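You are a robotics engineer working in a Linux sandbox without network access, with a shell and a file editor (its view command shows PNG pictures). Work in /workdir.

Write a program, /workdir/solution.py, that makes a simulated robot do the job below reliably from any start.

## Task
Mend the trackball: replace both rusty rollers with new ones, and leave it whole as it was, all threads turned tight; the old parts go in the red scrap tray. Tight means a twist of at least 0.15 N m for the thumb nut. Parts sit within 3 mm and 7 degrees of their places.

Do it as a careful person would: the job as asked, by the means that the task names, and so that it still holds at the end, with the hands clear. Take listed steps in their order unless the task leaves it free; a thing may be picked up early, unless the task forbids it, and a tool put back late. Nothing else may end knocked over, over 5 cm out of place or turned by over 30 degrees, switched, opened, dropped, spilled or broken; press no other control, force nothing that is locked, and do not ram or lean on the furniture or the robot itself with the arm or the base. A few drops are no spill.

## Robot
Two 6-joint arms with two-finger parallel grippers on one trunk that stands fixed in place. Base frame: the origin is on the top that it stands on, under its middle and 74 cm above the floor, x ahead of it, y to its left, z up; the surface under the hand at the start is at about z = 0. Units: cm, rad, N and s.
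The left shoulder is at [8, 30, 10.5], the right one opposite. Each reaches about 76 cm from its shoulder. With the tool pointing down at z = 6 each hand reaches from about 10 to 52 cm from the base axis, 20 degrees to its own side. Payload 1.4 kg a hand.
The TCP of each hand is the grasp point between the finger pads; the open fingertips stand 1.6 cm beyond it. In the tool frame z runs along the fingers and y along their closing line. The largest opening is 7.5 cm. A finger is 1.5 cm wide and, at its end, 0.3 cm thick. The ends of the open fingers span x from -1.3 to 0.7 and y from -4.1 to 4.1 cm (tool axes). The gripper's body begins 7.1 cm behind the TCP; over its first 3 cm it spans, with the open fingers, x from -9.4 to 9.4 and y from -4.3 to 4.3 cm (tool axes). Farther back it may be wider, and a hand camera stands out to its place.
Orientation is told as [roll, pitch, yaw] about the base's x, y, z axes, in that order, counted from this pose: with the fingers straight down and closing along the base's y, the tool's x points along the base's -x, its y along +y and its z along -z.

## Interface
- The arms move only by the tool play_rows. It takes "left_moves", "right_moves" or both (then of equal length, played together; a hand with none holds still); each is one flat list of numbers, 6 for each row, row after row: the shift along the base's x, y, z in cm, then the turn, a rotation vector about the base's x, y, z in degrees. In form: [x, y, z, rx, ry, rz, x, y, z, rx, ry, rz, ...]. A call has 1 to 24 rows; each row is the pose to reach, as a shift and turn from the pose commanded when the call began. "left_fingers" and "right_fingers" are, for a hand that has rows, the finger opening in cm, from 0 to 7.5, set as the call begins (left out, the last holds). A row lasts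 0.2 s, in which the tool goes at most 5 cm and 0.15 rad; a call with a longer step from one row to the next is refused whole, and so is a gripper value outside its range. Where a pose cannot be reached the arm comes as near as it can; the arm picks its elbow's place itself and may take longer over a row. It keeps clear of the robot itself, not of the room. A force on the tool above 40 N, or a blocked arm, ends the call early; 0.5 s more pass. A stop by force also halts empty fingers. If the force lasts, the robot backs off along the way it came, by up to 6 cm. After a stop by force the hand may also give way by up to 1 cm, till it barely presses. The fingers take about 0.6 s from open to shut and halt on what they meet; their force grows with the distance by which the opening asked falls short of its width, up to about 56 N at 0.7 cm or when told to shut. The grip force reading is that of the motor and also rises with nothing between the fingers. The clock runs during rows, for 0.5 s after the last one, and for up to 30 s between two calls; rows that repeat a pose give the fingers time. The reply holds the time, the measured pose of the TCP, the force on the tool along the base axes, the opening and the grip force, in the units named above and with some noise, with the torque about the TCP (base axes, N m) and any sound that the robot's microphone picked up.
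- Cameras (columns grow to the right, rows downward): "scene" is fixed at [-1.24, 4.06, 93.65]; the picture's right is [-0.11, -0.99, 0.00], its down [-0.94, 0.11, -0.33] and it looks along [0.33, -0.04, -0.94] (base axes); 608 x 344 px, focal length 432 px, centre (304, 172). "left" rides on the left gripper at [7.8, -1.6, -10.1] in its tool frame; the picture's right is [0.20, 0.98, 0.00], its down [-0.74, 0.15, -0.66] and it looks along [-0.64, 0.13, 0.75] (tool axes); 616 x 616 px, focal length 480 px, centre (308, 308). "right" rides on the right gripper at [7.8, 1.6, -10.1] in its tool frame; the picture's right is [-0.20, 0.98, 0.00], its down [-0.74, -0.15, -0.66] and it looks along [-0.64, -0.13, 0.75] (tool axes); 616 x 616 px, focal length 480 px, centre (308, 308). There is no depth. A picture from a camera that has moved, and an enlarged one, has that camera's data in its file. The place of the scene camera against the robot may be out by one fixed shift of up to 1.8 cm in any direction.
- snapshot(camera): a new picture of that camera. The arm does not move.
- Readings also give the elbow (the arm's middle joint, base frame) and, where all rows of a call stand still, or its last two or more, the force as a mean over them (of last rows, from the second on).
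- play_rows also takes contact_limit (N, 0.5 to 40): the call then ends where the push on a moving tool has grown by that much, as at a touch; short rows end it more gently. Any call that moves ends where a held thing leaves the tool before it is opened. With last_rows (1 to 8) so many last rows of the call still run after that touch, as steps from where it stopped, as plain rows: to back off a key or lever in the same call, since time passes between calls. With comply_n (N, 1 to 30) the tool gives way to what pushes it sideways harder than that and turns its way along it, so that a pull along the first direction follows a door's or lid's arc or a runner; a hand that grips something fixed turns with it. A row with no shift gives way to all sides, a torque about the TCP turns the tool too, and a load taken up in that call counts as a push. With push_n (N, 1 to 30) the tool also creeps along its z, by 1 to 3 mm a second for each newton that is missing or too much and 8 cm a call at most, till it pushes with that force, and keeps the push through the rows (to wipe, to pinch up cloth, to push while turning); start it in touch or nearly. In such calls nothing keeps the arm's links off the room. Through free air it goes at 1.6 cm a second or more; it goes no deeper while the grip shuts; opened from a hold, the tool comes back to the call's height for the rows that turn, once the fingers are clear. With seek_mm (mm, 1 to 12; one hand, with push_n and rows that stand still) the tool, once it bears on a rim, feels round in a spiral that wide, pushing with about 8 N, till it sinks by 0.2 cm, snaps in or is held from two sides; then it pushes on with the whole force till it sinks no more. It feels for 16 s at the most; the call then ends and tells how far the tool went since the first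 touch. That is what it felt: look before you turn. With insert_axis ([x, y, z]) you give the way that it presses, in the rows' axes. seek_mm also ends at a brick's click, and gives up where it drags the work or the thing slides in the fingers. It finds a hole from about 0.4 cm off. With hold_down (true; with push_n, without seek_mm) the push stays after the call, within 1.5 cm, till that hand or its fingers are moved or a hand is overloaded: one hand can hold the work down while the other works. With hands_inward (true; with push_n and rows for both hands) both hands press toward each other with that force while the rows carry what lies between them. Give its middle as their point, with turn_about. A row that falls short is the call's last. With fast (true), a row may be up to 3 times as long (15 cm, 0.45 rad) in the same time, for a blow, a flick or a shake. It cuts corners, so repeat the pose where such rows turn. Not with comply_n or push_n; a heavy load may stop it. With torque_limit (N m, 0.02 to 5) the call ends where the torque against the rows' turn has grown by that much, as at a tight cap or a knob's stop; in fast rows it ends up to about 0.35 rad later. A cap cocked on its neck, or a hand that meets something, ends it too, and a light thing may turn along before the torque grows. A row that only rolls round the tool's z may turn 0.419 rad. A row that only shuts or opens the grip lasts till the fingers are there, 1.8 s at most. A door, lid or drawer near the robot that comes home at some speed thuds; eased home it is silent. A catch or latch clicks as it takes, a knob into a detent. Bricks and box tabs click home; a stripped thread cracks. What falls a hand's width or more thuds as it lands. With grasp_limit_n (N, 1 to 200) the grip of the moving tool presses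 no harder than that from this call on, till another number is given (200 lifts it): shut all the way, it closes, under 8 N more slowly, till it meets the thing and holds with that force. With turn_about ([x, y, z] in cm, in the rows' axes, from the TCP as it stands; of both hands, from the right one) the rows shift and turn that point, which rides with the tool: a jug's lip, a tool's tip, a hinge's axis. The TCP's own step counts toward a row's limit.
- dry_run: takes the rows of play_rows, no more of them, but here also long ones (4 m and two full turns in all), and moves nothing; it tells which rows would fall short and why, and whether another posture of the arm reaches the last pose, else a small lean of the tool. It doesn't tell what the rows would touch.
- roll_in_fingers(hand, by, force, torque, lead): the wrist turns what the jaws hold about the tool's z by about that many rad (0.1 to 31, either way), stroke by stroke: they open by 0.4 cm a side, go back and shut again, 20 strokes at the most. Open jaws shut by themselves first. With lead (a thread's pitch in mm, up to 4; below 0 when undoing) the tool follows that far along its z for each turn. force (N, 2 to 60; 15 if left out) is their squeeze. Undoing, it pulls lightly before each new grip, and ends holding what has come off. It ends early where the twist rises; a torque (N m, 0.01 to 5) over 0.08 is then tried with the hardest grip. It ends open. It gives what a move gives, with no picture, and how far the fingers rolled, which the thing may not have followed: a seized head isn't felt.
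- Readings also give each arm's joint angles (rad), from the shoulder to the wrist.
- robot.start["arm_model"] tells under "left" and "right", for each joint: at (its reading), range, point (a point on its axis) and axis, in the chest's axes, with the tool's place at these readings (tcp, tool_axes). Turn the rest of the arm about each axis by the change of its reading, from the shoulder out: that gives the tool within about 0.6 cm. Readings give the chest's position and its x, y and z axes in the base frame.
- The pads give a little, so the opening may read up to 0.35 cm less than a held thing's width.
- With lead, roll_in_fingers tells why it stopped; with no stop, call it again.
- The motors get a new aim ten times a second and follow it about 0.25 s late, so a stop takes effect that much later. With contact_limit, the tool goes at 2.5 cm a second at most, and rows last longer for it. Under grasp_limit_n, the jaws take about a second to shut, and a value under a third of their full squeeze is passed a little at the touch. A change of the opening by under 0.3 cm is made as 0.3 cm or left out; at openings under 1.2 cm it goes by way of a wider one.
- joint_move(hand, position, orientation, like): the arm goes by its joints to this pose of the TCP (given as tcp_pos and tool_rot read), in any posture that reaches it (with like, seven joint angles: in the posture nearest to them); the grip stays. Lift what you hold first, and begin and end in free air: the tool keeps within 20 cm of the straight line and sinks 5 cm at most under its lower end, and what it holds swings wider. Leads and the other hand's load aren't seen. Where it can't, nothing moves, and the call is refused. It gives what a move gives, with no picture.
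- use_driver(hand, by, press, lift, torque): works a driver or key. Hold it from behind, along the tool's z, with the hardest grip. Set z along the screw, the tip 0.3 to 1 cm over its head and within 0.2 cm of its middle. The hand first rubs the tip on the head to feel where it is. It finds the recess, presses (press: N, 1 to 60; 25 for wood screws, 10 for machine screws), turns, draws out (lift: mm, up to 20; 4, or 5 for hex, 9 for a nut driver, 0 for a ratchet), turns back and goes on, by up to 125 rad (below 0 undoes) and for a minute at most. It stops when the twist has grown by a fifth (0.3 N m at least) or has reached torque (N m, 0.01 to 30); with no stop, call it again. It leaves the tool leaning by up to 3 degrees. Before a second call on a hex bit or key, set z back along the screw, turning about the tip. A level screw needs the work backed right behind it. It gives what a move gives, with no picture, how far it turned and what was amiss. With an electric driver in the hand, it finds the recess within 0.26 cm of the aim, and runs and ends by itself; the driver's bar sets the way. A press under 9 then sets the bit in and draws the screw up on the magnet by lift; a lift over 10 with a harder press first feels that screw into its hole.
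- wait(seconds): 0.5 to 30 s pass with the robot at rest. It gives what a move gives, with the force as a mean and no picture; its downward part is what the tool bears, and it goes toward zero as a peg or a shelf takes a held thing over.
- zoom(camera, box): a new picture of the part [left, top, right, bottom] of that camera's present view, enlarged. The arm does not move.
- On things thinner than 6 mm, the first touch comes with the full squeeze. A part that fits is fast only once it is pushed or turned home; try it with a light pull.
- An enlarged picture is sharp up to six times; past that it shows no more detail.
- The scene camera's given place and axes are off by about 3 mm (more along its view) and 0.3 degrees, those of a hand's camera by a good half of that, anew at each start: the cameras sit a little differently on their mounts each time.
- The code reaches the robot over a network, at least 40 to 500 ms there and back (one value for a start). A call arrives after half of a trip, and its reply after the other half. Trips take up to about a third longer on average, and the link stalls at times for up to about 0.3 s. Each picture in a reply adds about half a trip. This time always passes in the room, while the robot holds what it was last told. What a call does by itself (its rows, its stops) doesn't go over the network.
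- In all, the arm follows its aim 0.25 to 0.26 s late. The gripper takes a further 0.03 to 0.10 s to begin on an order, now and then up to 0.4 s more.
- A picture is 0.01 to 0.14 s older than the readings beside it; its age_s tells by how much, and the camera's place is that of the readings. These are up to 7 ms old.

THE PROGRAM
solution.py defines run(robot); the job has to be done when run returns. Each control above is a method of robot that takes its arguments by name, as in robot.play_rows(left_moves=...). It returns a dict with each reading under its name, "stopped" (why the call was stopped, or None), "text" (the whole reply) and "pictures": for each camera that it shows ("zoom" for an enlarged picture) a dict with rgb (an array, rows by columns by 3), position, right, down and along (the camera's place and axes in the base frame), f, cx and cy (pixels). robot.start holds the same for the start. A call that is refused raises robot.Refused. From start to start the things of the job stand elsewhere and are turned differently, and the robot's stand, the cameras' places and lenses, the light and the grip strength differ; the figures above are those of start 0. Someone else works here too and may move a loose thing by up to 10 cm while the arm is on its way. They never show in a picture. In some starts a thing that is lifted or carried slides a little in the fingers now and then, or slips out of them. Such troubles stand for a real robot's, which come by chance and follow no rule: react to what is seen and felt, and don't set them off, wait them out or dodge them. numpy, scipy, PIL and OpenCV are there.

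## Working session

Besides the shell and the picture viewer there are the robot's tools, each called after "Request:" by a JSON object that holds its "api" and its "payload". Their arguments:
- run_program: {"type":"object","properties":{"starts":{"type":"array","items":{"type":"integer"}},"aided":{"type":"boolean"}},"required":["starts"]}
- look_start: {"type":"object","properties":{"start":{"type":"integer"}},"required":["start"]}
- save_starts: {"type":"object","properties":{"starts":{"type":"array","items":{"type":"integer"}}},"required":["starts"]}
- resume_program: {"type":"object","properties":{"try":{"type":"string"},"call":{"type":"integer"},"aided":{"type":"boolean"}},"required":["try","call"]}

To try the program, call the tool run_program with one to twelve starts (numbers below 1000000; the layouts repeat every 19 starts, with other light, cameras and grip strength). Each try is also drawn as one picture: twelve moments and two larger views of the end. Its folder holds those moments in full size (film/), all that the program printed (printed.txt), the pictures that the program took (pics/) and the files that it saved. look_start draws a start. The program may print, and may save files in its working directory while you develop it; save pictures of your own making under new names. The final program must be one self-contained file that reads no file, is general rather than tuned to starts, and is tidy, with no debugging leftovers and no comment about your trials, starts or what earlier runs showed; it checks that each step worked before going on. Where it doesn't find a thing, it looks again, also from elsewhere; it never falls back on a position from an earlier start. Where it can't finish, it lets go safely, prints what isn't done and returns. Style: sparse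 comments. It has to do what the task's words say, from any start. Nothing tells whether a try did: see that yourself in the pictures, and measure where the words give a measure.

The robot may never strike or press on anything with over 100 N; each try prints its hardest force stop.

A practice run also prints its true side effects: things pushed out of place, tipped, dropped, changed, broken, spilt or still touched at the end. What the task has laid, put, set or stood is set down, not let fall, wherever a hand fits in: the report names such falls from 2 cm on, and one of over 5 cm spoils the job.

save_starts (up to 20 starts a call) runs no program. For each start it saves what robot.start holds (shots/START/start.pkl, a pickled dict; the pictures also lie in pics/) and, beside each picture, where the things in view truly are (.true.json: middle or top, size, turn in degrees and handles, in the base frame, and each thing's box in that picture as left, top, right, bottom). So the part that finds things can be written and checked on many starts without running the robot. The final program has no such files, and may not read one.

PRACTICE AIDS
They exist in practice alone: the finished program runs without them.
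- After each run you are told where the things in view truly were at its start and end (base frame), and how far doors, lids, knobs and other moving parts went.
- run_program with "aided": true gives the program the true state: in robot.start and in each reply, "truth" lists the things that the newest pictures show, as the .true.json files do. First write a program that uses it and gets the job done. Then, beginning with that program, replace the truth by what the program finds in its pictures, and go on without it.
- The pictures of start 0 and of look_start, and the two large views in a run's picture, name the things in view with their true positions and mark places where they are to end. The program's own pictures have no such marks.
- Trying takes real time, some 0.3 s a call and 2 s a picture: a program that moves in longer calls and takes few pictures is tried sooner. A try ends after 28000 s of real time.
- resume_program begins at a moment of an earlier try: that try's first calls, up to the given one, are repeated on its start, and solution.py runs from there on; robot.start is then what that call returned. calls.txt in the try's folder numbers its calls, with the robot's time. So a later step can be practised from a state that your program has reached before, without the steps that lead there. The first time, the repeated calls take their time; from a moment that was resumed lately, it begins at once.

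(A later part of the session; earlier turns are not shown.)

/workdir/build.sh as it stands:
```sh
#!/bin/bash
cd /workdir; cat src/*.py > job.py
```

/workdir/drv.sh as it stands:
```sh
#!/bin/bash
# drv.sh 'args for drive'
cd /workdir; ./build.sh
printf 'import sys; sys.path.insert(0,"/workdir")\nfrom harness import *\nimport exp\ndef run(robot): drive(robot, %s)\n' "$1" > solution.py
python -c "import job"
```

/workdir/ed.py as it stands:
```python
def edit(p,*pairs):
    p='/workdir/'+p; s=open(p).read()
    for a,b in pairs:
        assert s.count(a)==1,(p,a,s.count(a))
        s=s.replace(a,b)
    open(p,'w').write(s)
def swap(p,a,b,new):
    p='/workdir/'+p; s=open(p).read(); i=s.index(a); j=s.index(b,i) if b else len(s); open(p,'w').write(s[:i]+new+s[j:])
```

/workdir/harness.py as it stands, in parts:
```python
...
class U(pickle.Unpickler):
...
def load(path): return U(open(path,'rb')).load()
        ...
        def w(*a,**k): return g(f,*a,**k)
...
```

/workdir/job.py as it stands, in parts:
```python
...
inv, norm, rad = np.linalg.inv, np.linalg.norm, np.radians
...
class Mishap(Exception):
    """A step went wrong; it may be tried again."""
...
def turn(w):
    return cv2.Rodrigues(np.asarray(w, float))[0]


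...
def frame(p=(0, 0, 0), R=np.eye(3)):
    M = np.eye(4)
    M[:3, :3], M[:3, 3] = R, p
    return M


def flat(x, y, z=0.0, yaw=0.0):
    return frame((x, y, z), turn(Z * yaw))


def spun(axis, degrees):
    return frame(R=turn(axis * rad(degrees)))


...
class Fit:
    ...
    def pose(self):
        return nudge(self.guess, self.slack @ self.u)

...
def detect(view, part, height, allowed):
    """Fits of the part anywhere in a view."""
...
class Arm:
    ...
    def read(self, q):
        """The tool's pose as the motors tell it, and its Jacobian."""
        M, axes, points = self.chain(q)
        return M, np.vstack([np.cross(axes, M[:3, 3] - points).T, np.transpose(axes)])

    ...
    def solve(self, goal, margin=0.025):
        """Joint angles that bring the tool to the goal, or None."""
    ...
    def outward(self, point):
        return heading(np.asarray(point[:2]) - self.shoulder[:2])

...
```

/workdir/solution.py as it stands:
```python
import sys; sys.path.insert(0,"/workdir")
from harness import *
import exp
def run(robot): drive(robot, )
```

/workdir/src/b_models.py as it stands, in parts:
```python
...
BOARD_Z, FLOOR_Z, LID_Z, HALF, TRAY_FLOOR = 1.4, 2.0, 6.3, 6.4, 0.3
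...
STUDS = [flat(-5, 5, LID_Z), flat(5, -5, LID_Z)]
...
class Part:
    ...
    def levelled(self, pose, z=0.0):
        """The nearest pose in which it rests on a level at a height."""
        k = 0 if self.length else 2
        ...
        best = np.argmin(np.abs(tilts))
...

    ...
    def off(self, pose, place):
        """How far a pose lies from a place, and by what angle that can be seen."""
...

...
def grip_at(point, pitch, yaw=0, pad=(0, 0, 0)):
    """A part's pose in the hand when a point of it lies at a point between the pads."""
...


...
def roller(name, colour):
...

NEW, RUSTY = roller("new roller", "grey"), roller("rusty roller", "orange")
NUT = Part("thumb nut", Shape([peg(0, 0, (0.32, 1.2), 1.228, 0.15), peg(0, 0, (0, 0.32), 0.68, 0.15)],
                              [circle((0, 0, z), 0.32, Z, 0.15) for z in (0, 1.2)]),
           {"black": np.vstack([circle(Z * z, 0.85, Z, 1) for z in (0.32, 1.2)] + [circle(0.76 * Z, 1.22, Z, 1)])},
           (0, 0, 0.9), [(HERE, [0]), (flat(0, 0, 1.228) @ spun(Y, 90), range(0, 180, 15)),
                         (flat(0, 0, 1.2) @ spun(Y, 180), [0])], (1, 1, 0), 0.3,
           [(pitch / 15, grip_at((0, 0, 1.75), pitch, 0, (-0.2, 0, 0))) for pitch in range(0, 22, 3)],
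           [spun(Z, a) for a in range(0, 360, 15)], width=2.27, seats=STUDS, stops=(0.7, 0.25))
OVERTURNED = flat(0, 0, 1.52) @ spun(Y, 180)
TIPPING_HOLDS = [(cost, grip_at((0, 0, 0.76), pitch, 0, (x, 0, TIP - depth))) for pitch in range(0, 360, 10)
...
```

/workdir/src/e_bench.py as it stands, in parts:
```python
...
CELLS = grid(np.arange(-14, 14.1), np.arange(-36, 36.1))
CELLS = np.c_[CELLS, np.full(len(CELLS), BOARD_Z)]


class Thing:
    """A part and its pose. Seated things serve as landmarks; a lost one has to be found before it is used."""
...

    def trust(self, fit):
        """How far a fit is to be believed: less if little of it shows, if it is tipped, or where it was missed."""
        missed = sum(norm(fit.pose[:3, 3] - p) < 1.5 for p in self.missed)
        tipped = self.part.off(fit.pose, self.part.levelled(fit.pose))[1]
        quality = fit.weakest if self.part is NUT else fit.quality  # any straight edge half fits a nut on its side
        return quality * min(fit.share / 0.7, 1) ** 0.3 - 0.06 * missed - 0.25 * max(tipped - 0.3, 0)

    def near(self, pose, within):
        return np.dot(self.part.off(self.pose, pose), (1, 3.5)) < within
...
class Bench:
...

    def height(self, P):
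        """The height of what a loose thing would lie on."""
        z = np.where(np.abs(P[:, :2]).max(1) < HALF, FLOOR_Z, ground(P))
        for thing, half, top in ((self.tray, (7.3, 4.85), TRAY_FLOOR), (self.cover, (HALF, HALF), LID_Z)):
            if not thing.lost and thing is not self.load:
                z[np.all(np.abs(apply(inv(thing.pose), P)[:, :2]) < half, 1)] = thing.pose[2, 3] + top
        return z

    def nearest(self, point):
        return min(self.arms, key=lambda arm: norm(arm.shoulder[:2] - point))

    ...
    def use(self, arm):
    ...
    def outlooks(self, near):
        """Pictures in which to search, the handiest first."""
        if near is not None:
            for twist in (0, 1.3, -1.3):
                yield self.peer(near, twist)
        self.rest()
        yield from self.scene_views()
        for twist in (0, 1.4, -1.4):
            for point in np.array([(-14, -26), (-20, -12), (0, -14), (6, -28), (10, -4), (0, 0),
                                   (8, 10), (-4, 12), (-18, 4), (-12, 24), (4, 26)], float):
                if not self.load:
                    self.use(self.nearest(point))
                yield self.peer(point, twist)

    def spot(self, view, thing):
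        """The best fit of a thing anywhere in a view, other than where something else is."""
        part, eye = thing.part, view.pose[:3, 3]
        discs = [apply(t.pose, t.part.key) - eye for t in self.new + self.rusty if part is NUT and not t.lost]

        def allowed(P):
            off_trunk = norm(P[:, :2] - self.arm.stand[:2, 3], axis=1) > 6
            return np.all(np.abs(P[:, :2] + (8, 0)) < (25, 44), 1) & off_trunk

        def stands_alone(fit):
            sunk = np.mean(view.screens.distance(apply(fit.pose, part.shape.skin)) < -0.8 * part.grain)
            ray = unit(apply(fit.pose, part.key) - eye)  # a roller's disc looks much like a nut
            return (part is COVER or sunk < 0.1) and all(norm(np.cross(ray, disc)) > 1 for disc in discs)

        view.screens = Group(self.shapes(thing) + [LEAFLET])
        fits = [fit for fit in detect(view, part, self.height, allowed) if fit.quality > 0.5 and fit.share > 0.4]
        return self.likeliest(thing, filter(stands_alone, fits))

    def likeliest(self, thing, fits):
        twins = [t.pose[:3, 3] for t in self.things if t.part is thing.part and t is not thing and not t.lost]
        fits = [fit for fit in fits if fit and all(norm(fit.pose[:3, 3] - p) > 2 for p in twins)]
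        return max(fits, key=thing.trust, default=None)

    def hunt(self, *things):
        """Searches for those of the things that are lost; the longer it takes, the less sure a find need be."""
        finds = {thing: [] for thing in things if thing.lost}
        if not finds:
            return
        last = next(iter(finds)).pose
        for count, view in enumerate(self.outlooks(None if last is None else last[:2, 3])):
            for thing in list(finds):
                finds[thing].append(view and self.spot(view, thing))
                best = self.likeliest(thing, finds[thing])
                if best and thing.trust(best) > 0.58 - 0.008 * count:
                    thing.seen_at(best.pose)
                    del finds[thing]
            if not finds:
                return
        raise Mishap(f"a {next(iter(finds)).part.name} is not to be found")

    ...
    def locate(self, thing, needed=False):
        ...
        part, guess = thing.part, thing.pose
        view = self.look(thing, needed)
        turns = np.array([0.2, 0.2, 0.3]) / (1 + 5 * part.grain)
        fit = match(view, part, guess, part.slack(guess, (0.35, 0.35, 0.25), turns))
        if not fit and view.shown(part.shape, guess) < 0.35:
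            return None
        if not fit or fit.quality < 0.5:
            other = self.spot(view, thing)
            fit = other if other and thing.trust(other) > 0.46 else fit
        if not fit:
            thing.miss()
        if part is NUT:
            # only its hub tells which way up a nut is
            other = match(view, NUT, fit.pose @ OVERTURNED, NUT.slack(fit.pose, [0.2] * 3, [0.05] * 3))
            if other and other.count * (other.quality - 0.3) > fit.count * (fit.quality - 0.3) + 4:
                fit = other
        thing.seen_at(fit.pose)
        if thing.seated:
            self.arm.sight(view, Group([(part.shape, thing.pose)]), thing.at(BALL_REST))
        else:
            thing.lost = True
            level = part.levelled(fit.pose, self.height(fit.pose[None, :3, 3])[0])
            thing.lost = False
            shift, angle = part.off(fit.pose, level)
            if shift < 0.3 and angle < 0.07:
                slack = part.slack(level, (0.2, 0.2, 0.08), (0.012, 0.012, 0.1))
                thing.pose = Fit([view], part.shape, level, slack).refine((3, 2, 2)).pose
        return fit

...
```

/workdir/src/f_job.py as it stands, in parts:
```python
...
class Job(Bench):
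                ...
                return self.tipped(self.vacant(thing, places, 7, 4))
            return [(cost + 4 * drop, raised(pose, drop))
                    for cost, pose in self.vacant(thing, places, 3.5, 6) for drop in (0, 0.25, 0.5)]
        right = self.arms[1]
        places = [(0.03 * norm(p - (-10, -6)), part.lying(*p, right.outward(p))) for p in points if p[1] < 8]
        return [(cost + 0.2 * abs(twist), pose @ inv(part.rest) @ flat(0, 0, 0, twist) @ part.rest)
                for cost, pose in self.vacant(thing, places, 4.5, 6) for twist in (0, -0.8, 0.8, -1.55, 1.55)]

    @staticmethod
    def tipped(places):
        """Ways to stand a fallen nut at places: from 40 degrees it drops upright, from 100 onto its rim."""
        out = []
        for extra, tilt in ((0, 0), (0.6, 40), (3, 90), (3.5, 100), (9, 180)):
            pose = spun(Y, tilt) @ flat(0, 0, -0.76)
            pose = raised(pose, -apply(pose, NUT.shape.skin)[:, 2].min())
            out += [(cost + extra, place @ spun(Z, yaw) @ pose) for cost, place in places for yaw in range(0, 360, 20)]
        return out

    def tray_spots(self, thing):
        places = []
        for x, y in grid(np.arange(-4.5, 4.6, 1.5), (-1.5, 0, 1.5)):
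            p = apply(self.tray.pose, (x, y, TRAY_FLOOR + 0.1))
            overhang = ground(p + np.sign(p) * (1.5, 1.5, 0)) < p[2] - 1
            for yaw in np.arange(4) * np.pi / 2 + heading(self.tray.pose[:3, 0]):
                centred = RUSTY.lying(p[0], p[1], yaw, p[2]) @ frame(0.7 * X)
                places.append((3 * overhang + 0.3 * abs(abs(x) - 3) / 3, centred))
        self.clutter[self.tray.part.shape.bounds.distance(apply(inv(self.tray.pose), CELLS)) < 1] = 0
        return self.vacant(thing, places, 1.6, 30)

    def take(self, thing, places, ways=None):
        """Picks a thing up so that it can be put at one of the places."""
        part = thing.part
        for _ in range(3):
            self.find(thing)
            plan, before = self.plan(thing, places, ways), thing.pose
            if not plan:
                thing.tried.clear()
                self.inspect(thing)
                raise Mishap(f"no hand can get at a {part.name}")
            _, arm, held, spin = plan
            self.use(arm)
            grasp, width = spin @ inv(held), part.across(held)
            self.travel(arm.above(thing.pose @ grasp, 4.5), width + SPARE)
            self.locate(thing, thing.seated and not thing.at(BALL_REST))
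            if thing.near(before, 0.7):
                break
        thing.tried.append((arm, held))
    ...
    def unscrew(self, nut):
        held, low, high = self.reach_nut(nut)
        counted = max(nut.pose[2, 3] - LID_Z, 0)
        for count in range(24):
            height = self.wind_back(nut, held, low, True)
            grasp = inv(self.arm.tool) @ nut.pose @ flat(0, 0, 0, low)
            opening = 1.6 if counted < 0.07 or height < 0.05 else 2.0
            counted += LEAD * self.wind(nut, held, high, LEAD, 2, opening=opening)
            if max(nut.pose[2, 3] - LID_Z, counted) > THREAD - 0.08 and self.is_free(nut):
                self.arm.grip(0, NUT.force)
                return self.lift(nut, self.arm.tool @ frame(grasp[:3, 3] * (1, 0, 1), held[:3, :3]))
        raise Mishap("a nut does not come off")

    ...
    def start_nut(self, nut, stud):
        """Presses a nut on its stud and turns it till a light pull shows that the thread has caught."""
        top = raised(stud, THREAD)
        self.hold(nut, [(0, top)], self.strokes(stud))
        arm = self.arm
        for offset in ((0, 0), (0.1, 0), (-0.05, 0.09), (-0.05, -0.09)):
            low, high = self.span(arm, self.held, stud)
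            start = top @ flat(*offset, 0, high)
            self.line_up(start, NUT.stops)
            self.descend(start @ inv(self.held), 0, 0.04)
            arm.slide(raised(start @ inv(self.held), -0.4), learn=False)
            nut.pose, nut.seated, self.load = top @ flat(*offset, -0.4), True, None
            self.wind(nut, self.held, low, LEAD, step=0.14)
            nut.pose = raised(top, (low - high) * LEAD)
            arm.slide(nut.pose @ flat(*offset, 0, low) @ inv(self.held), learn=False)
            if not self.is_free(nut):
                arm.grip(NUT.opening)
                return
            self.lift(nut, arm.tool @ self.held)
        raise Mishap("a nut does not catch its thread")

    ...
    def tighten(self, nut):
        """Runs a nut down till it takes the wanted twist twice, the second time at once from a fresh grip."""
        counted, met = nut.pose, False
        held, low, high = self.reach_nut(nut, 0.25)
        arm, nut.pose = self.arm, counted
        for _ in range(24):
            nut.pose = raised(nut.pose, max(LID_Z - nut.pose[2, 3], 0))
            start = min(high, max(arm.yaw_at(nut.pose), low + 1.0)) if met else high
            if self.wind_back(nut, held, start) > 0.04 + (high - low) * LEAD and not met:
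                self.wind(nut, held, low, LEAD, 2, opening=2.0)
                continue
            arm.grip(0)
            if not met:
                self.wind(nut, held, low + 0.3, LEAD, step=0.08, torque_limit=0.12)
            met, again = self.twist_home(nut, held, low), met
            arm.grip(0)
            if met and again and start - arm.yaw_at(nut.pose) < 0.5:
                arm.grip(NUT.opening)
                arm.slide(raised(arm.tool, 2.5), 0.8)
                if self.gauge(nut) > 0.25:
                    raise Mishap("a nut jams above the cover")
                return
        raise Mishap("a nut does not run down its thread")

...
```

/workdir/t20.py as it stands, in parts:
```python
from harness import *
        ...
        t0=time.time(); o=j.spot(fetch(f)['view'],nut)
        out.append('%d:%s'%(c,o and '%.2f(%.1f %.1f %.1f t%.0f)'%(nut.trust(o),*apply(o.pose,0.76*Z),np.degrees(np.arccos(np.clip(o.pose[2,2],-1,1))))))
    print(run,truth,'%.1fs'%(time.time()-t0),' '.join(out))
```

```bash
cd /workdir && cat > e1.py <<'EOF'
from ed import edit
edit('src/e_bench.py',
('''    def trust(self, fit):
        """How far a fit is to be believed: less if little of it shows, if it is tipped, or where it was missed."""
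        missed = sum(norm(fit.pose[:3, 3] - p) < 1.5 for p in self.missed)
        tipped = self.part.off(fit.pose, self.part.levelled(fit.pose))[1]
        quality = fit.weakest if self.part is NUT else fit.quality  # any straight edge half fits a nut on its side
        return quality * min(fit.share / 0.7, 1) ** 0.3 - 0.06 * missed - 0.25 * max(tipped - 0.3, 0)

''',''),
('''CELLS = np.c_[CELLS, np.full(len(CELLS), BOARD_Z)]
''','''CELLS = np.c_[CELLS, np.full(len(CELLS), BOARD_Z)]
LOOKOUTS = np.array([(-14, -26), (-20, -12), (0, -14), (6, -28), (10, -4), (0, 0),
                     (8, 10), (-4, 12), (-12, -4), (-18, 4), (-12, 24), (4, 26)], float)
'''),
('''        """Pictures in which to search, the handiest first."""''',
 '''        """Pictures in which to search: near a place, from the scene camera, then where the board isn't seen bare."""'''),
('''            for point in np.array([(-14, -26), (-20, -12), (0, -14), (6, -28), (10, -4), (0, 0),
                                   (8, 10), (-4, 12), (-18, 4), (-12, 24), (4, 26)], float):
                if not self.load:
''','''            points = list(LOOKOUTS)
            while points:
                point = points.pop(np.argmax([self.clutter[norm(CELLS[:, :2] - p, axis=1) < 9].mean() for p in points]))
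                if not self.load:
'''),
('''    def likeliest(self, thing, fits):
''','''    def trust(self, thing, fit):
        """How far a fit is to be believed: less if little of it shows, if it can't lie so, or where it was missed."""
        shift, tilt = thing.part.off(fit.pose, self.resting(thing, fit.pose))
        missed = sum(norm(fit.pose[:3, 3] - p) < 1.5 for p in thing.missed)
        odd = 0.25 * max(tilt - 0.3, 0) + 0.15 * np.clip(shift - 0.5, 0, 1)
        return fit.weakest * min(fit.share / 0.7, 1) ** 0.3 - 0.06 * missed - odd

    def likeliest(self, thing, fits):
'''),
("max(fits, key=thing.trust, default=None)","max(fits, key=lambda fit: self.trust(thing, fit), default=None)"),
("if best and thing.trust(best) > 0.58","if best and self.trust(thing, best) > 0.56"),
("other and thing.trust(other) > 0.46","other and self.trust(thing, other) > 0.46"),
('''            thing.lost = True
            level = part.levelled(fit.pose, self.height(fit.pose[None, :3, 3])[0])
            thing.lost = False
''','''            level = self.resting(thing, fit.pose)
'''),
('''    def height(self, P):
        """The height of what a loose thing would lie on."""''','''    def height(self, P, but=None):
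        """The height of what a loose thing would lie on."""'''),
('''            if not thing.lost and thing is not self.load:
                z[''','''            if not thing.lost and thing not in (self.load, but):
                z['''),
('''    def nearest(self, point):
''','''    def resting(self, thing, pose):
        return thing.part.levelled(pose, self.height(pose[None, :3, 3], thing)[0])

    def nearest(self, point):
'''),
("detect(view, part, self.height, allowed) if fit.quality > 0.5 and fit.share > 0.4]\n        return self.likeliest(thing, filter(stands_alone, fits))",
 "XX"))
s=open('src/e_bench.py').read()
s=s.replace("        fits = [fit for fit in XX\n","""        fits = detect(view, part, lambda P: self.height(P, thing), allowed)
        return self.likeliest(thing, [f for f in fits if f.quality > 0.5 and f.share > 0.4 and stands_alone(f)])
""")
open('src/e_bench.py','w').write(s)
edit('src/b_models.py',
('''NEW, RUSTY = roller(''','''def nut_holds(height):
    return [(pitch / 15, grip_at((0, 0, height), pitch, 0, (-0.2, 0, 0))) for pitch in range(0, 22, 3)]


NEW, RUSTY = roller('''),
('''           [(pitch / 15, grip_at((0, 0, 1.75), pitch, 0, (-0.2, 0, 0))) for pitch in range(0, 22, 3)],
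           [spun(Z, a)''','''           nut_holds(1.75), [spun(Z, a)'''),
('''OVERTURNED = ''','''TIGHTENING_HOLDS = nut_holds(2.0)  # higher, so that the fingertips can't rub on the cover
OVERTURNED = '''))
edit('src/f_job.py',
('''    @staticmethod
    def span(arm, held, stud):
        """The least and the greatest yaw through which an arm can turn a nut so held."""
        out, top, ends = arm.outward(stud[:3, 3]), (*stud[:2, 3], LID_Z + 1), []
        for side in (-1, 1):
            twist = 0.0
            while twist < 2 and arm.solve(flat(*top, out + side * twist) @ inv(held), 0.04) is not None:
                twist += 0.1
            ends.append(out + side * (twist - 0.1))
        return ends

    def strokes(self, stud):
        """The ways to hold a nut on a stud; those that turn it farthest cost least."""
        ways = [(cost, np.diff(self.span(arm, held, stud))[0], arm, held) for cost, arm, held in self.ways(NUT.holds)]
        return [(4 + cost - span, arm, held) for cost, span, arm, held in ways if span > 1]

    def reach_nut(self, nut, higher=0.0):
        """Sets the open fingers round a nut on its stud. Gives the hold and the ends of the stroke."""
        for _ in range(2):
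            _, arm, held = min(self.strokes(nut.pose), key=lambda way: way[0] + 0.4 * (way[1] is not self.arm))
            self.use(arm)
        held = held @ frame(-higher * Z)
        yaws = self.span(arm, held, nut.pose)
''','''    @staticmethod
    def span(arm, held, stud, height):
        """The least and the greatest yaw through which an arm can turn a nut so held, so high over the cover."""
        out, top, ends = arm.outward(stud[:3, 3]), (*stud[:2, 3], LID_Z + height), []
        for side in (-1, 1):
            twist = 0.0
            while twist < 2 and arm.solve(flat(*top, out + side * twist) @ inv(held), 0.04) is not None:
                twist += 0.1
            ends.append(out + side * (twist - 0.1))
        return ends

    def stroke(self, held, stud):
        low, high = self.span(self.arm, held, stud, 0.9)
        if high - low < 0.9:
            raise Mishap("a nut can't be turned as it is held")
        return low, high

    def strokes(self, stud, holds):
        """The ways to hold a nut on a stud; those that turn it farthest, with height to spare, cost least."""
        ways = [(cost, np.diff(self.span(arm, held, stud, 1.4))[0], arm, held) for cost, arm, held in self.ways(holds)]
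        if max(way[1] for way in ways) <= 1:
            raise Mishap("no hand can turn a nut")
        return [(4 + cost - span, arm, held) for cost, span, arm, held in ways if span > 1]

    def reach_nut(self, nut, holds):
        """Sets the open fingers round a nut on its stud. Gives the hold and the ends of the stroke."""
        for _ in range(2):
            _, arm, held = min(self.strokes(nut.pose, holds), key=lambda way: way[0] + 0.4 * (way[1] is not self.arm))
            self.use(arm)
        yaws = self.stroke(held, nut.pose)
'''),
("self.reach_nut(nut)\n","self.reach_nut(nut, NUT.holds)\n"),
("self.reach_nut(nut, 0.25)\n","self.reach_nut(nut, TIGHTENING_HOLDS)\n"),
("self.strokes(stud))\n","self.strokes(stud, NUT.holds))\n"),
("low, high = self.span(arm, self.held, stud)\n","low, high = self.stroke(self.held, stud)\n"))
EOF
python e1.py && ./build.sh && awk 'length>120{print FILENAME": "FNR": "length}' src/*.py; grep -n "trust" src/*.py harness.py; cat > t26.py <<'EOF'
from harness import *
from job import *
import glob
# the stroke that each stud gets, and what is left of it when the hold is a little off
for run in sorted(glob.glob('runs/044_*')+glob.glob('runs/035_*')):
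    n,(k,j)=load(run+'/cp_16.pkl'); out=[]
    for stud in STUDS:
        for holds in (NUT.holds,TIGHTENING_HOLDS):
            c,arm,held=min(j.strokes(stud,holds),key=lambda w:w[0])
            sp=lambda h,z:np.diff(j.span(arm,h,stud,z))[0]
            worst=min(sp(frame(R=turn(Y*a))@held,0.9) for a in (-0.02,0.02))
            out.append('%s%2d %.1f/%.1f'%(arm.hand[0],[h is held for _,h in holds].index(True)*3,sp(held,0.9),worst))
    print(run[5:],' | '.join(out))
EOF
time python t26.py
```

```text
src/e_bench.py:251:    def trust(self, thing, fit):
src/e_bench.py:261:        return max(fits, key=lambda fit: self.trust(thing, fit), default=None)
src/e_bench.py:273:                if best and self.trust(thing, best) > 0.56 - 0.008 * count:
src/e_bench.py:310:            fit = other if other and self.trust(thing, other) > 0.46 else fit
035_start100 l 0 3.8/3.8 | l 0 3.8/3.8 | r 0 3.8/3.8 | r 0 3.8/3.8
035_start101 l 0 3.8/3.8 | l 0 3.8/3.8 | l 0 3.8/-0.2 | l 3 3.8/3.8
035_start102 l 0 3.8/3.8 | l 0 3.8/3.8 | l 0 3.8/3.8 | l 0 3.8/3.8
035_start103 l 0 3.8/3.8 | l 0 3.8/3.8 | l 0 3.8/3.8 | l 0 3.8/3.8
035_start104 l 0 3.8/3.8 | l 0 3.8/3.8 | l 3 3.8/3.8 | l 3 3.8/3.8
035_start105 l 0 3.8/3.8 | l 0 3.8/3.8 | l 6 3.8/3.8 | l 6 3.8/-0.2
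035_start95 l 0 3.8/3.8 | l 0 3.8/3.8 | r 6 3.8/3.8 | r 6 3.8/3.8
035_start96 l 0 3.8/3.8 | l 0 3.8/3.8 | l 3 3.8/3.8 | l 3 3.8/3.8
035_start97 l 0 3.8/3.8 | l 0 3.8/3.8 | l 0 3.8/3.8 | l 0 3.8/3.8
035_start98 l 0 3.8/3.8 | l 0 3.8/3.8 | r 9 3.0/3.0 | r12 2.8/2.8
035_start99 l 0 3.8/3.8 | l 0 3.8/3.8 | l 3 3.8/3.8 | l 3 3.8/3.8
044_start107 l 0 3.8/3.8 | l 0 3.8/3.8 | r 6 3.8/3.8 | r 6 3.8/3.8
044_start108 l 0 3.8/3.8 | l 0 3.8/3.8 | l 6 3.8/3.8 | l 6 3.8/3.8
044_start109 l 0 3.8/3.8 | l 0 3.8/3.8 | l12 2.7/2.6 | l12 2.6/2.6
044_start111 l 0 3.8/3.8 | l 0 3.8/3.8 | r 6 3.8/3.8 | r 6 3.8/3.8
044_start112 l 0 3.8/3.8 | l 0 3.8/3.8 | l 6 3.8/3.8 | l 6 3.8/-0.2
044_start113 l 0 3.8/3.8 | l 0 3.8/3.8 | l 0 3.8/3.8 | l 0 3.8/-0.2
044_start114 l 0 3.8/3.8 | l 0 3.8/3.8 | r 6 3.8/3.8 | r 6 3.8/3.8
044_start115 l 0 3.8/3.8 | l 0 3.8/3.8 | l 3 3.8/3.8 | l 3 3.8/3.8
044_start116 l 0 3.8/3.8 | l 0 3.8/3.8 | l 0 3.8/3.8 | l 0 3.8/3.8
044_start117 l 0 3.8/3.8 | l 0 3.8/3.8 | r 9 3.0/3.0 | r12 3.0/3.0
044_start118 l 0 3.8/3.8 | l 0 3.8/3.8 | l 3 3.8/3.8 | l 3 3.8/3.8
real	1m45.053s
user	1m32.346s
sys	0m0.194s
```

```bash
cd /workdir && cat > e1.py <<'EOF'
from ed import edit
edit('src/f_job.py',
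('''    def span(arm, held, stud, height):
        """The least and the greatest yaw through which an arm can turn a nut so held, so high over the cover."""
        out, top, ends = arm.outward(stud[:3, 3]), (*stud[:2, 3], LID_Z + height), []''',
'''    def span(arm, held, stud, margin):
        """The least and the greatest yaw through which an arm can turn a nut so held, off its joints' stops."""
        out, top, ends = arm.outward(stud[:3, 3]), (*stud[:2, 3], LID_Z + 1), []'''),
("@ inv(held), 0.04) is not None:\n                twist","@ inv(held), margin) is not None:\n                twist"),
('''        low, high = self.span(self.arm, held, stud, 0.9)
        if high - low < 0.9:
            raise Mishap("a nut can't be turned as it is held")
        return low, high
''','''        for margin in (0.04, 0.025, 0.01):
            low, high = self.span(self.arm, held, stud, margin)
            if high - low > 0.9:
                return low, high
        raise Mishap("a nut can't be turned as it is held")
'''),
('''farthest, with height to spare, cost least."""
        ways = [(cost, np.diff(self.span(arm, held, stud, 1.4))[0], arm, held) for cost, arm, held in self.ways(holds)]''',
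'''farthest cost least."""
        ways = [(cost, np.ptp(self.span(arm, held, stud, 0.05)), arm, held) for cost, arm, held in self.ways(holds)]'''))
edit('t26.py',("sp=lambda h,z:np.diff(j.span(arm,h,stud,z))[0]","j.arm=arm; sp=lambda h,z:np.diff(j.stroke(h,stud))[0]"))
EOF
python e1.py && ./build.sh && time python t26.py && sed -i 's/nut.trust(o)/j.trust(nut,o)/g' t20.py && python t20.py
```

```text
035_start100 l 0 3.8/3.8 | l 0 3.8/3.8 | r 0 3.8/3.8 | r 0 3.8/3.8
035_start101 l 0 3.8/3.8 | l 0 3.8/3.8 | l 0 3.8/3.8 | l 0 3.8/3.8
035_start102 l 0 3.8/3.8 | l 0 3.8/3.8 | l 0 3.8/3.8 | l 0 3.8/3.8
035_start103 l 0 3.8/3.8 | l 0 3.8/3.8 | l 0 3.8/3.8 | l 0 3.8/3.8
035_start104 l 0 3.8/3.8 | l 0 3.8/3.8 | l 3 3.8/3.8 | l 3 3.8/3.8
035_start105 l 0 3.8/3.8 | l 0 3.8/3.8 | l 6 3.8/3.8 | l 6 3.8/3.6
035_start95 l 0 3.8/3.8 | l 0 3.8/3.8 | r 6 3.8/3.8 | r 6 3.8/3.8
035_start96 l 0 3.8/3.8 | l 0 3.8/3.8 | l 3 3.8/3.8 | l 3 3.8/3.8
035_start97 l 0 3.8/3.8 | l 0 3.8/3.8 | l 0 3.8/3.8 | l 0 3.8/3.8
035_start98 l 0 3.8/3.8 | l 0 3.8/3.8 | r 9 3.0/3.0 | r 9 2.8/2.6
035_start99 l 0 3.8/3.8 | l 0 3.8/3.8 | l 3 3.8/3.8 | l 3 3.8/3.8
044_start107 l 0 3.8/3.8 | l 0 3.8/3.8 | r 6 3.8/3.8 | r 6 3.8/3.8
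044_start108 l 0 3.8/3.8 | l 0 3.8/3.8 | l 6 3.8/3.8 | l 6 3.8/3.6
044_start109 l 0 3.8/3.8 | l 0 3.8/3.8 | l12 2.6/2.6 | l12 2.6/2.4
044_start111 l 0 3.8/3.8 | l 0 3.8/3.8 | r 6 3.8/3.8 | r 6 3.8/3.8
044_start112 l 0 3.8/3.8 | l 0 3.8/3.8 | l 6 3.8/3.8 | l 6 3.8/3.6
044_start113 l 0 3.8/3.8 | l 0 3.8/3.8 | l 0 3.8/3.8 | l 0 3.8/3.8
044_start114 l 0 3.8/3.8 | l 0 3.8/3.8 | r 6 3.8/3.8 | r 6 3.8/3.8
044_start115 l 0 3.8/3.8 | l 0 3.8/3.8 | l 3 3.8/3.8 | l 3 3.8/3.8
044_start116 l 0 3.8/3.8 | l 0 3.8/3.8 | l 0 3.8/3.8 | l 0 3.8/3.8
044_start117 l 0 3.8/3.8 | l 0 3.8/3.8 | r 9 3.0/3.0 | r12 2.8/2.8
044_start118 l 0 3.8/3.8 | l 0 3.8/3.8 | l 3 3.8/3.8 | l 3 3.8/3.8
039_start46 None 3.0s 110:0.58(1.5 -13.5 2.6 t90) 112:0.54(1.4 -13.5 2.8 t91) 114:0.69(1.5 -13.5 2.6 t91) 121:0.71(1.6 -13.6 2.6 t92)
041_start52 (9.1, -8.3) 3.5s 143:0.63(9.0 -8.3 2.6 t90) 145:0.56(8.9 -8.4 2.9 t87) 147:0.72(9.0 -8.3 2.7 t91) 154:None 154:0.64(9.0 -8.4 2.7 t90) 154:0.27(-3.0 -6.0 2.7 t90) 154:0.64(9.1 -8.4 2.6 t90) 154:0.45(-1.5 34.3 2.1 t1) 154:0.43(2.3 35.4 2.7 t92) 156:0.45(11.5 -30.9 2.5 t88) 159:0.45(14.8 -28.5 2.3 t41)
040_start48 (2.7, -8) 3.1s 115:0.55(2.9 -8.2 2.0 t29) 118:0.21(13.9 -28.7 2.1 t53)
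040_start55 (-0.4, -8.6) 3.3s 113:0.44(-0.3 -8.8 2.0 t22) 115:None 117:None 124:0.55(-0.5 -8.7 2.2 t5) 126:None
040_start53 (-2.9, -13.5) 3.1s 111:0.73(-2.8 -13.4 1.9 t179) 114:0.22(11.4 -31.0 2.7 t95) 117:0.07(11.3 -31.1 2.8 t95) 119:0.28(6.9 -1.2 2.6 t89) 121:None 128:0.72(-2.9 -13.5 1.9 t180)
040_start39 (4.2, -8.2) 2.7s 114:0.58(4.2 -8.2 2.3 t1) 127:None 132:0.66(4.3 -8.2 2.1 t1) 143:None 148:0.67(4.3 -8.2 2.2 t1) 159:None 164:0.68(4.3 -8.2 2.1 t1) 166:0.58(4.2 -8.2 2.3 t2)
real	1m37.786s
user	1m29.376s
sys	0m0.187s
```

```bash
cd /workdir && ./drv.sh "" && cp -r src old/src_045 && awk 'length>120{print FILENAME": "FNR": "length}' src/*.py
```

```text
(no output)
```

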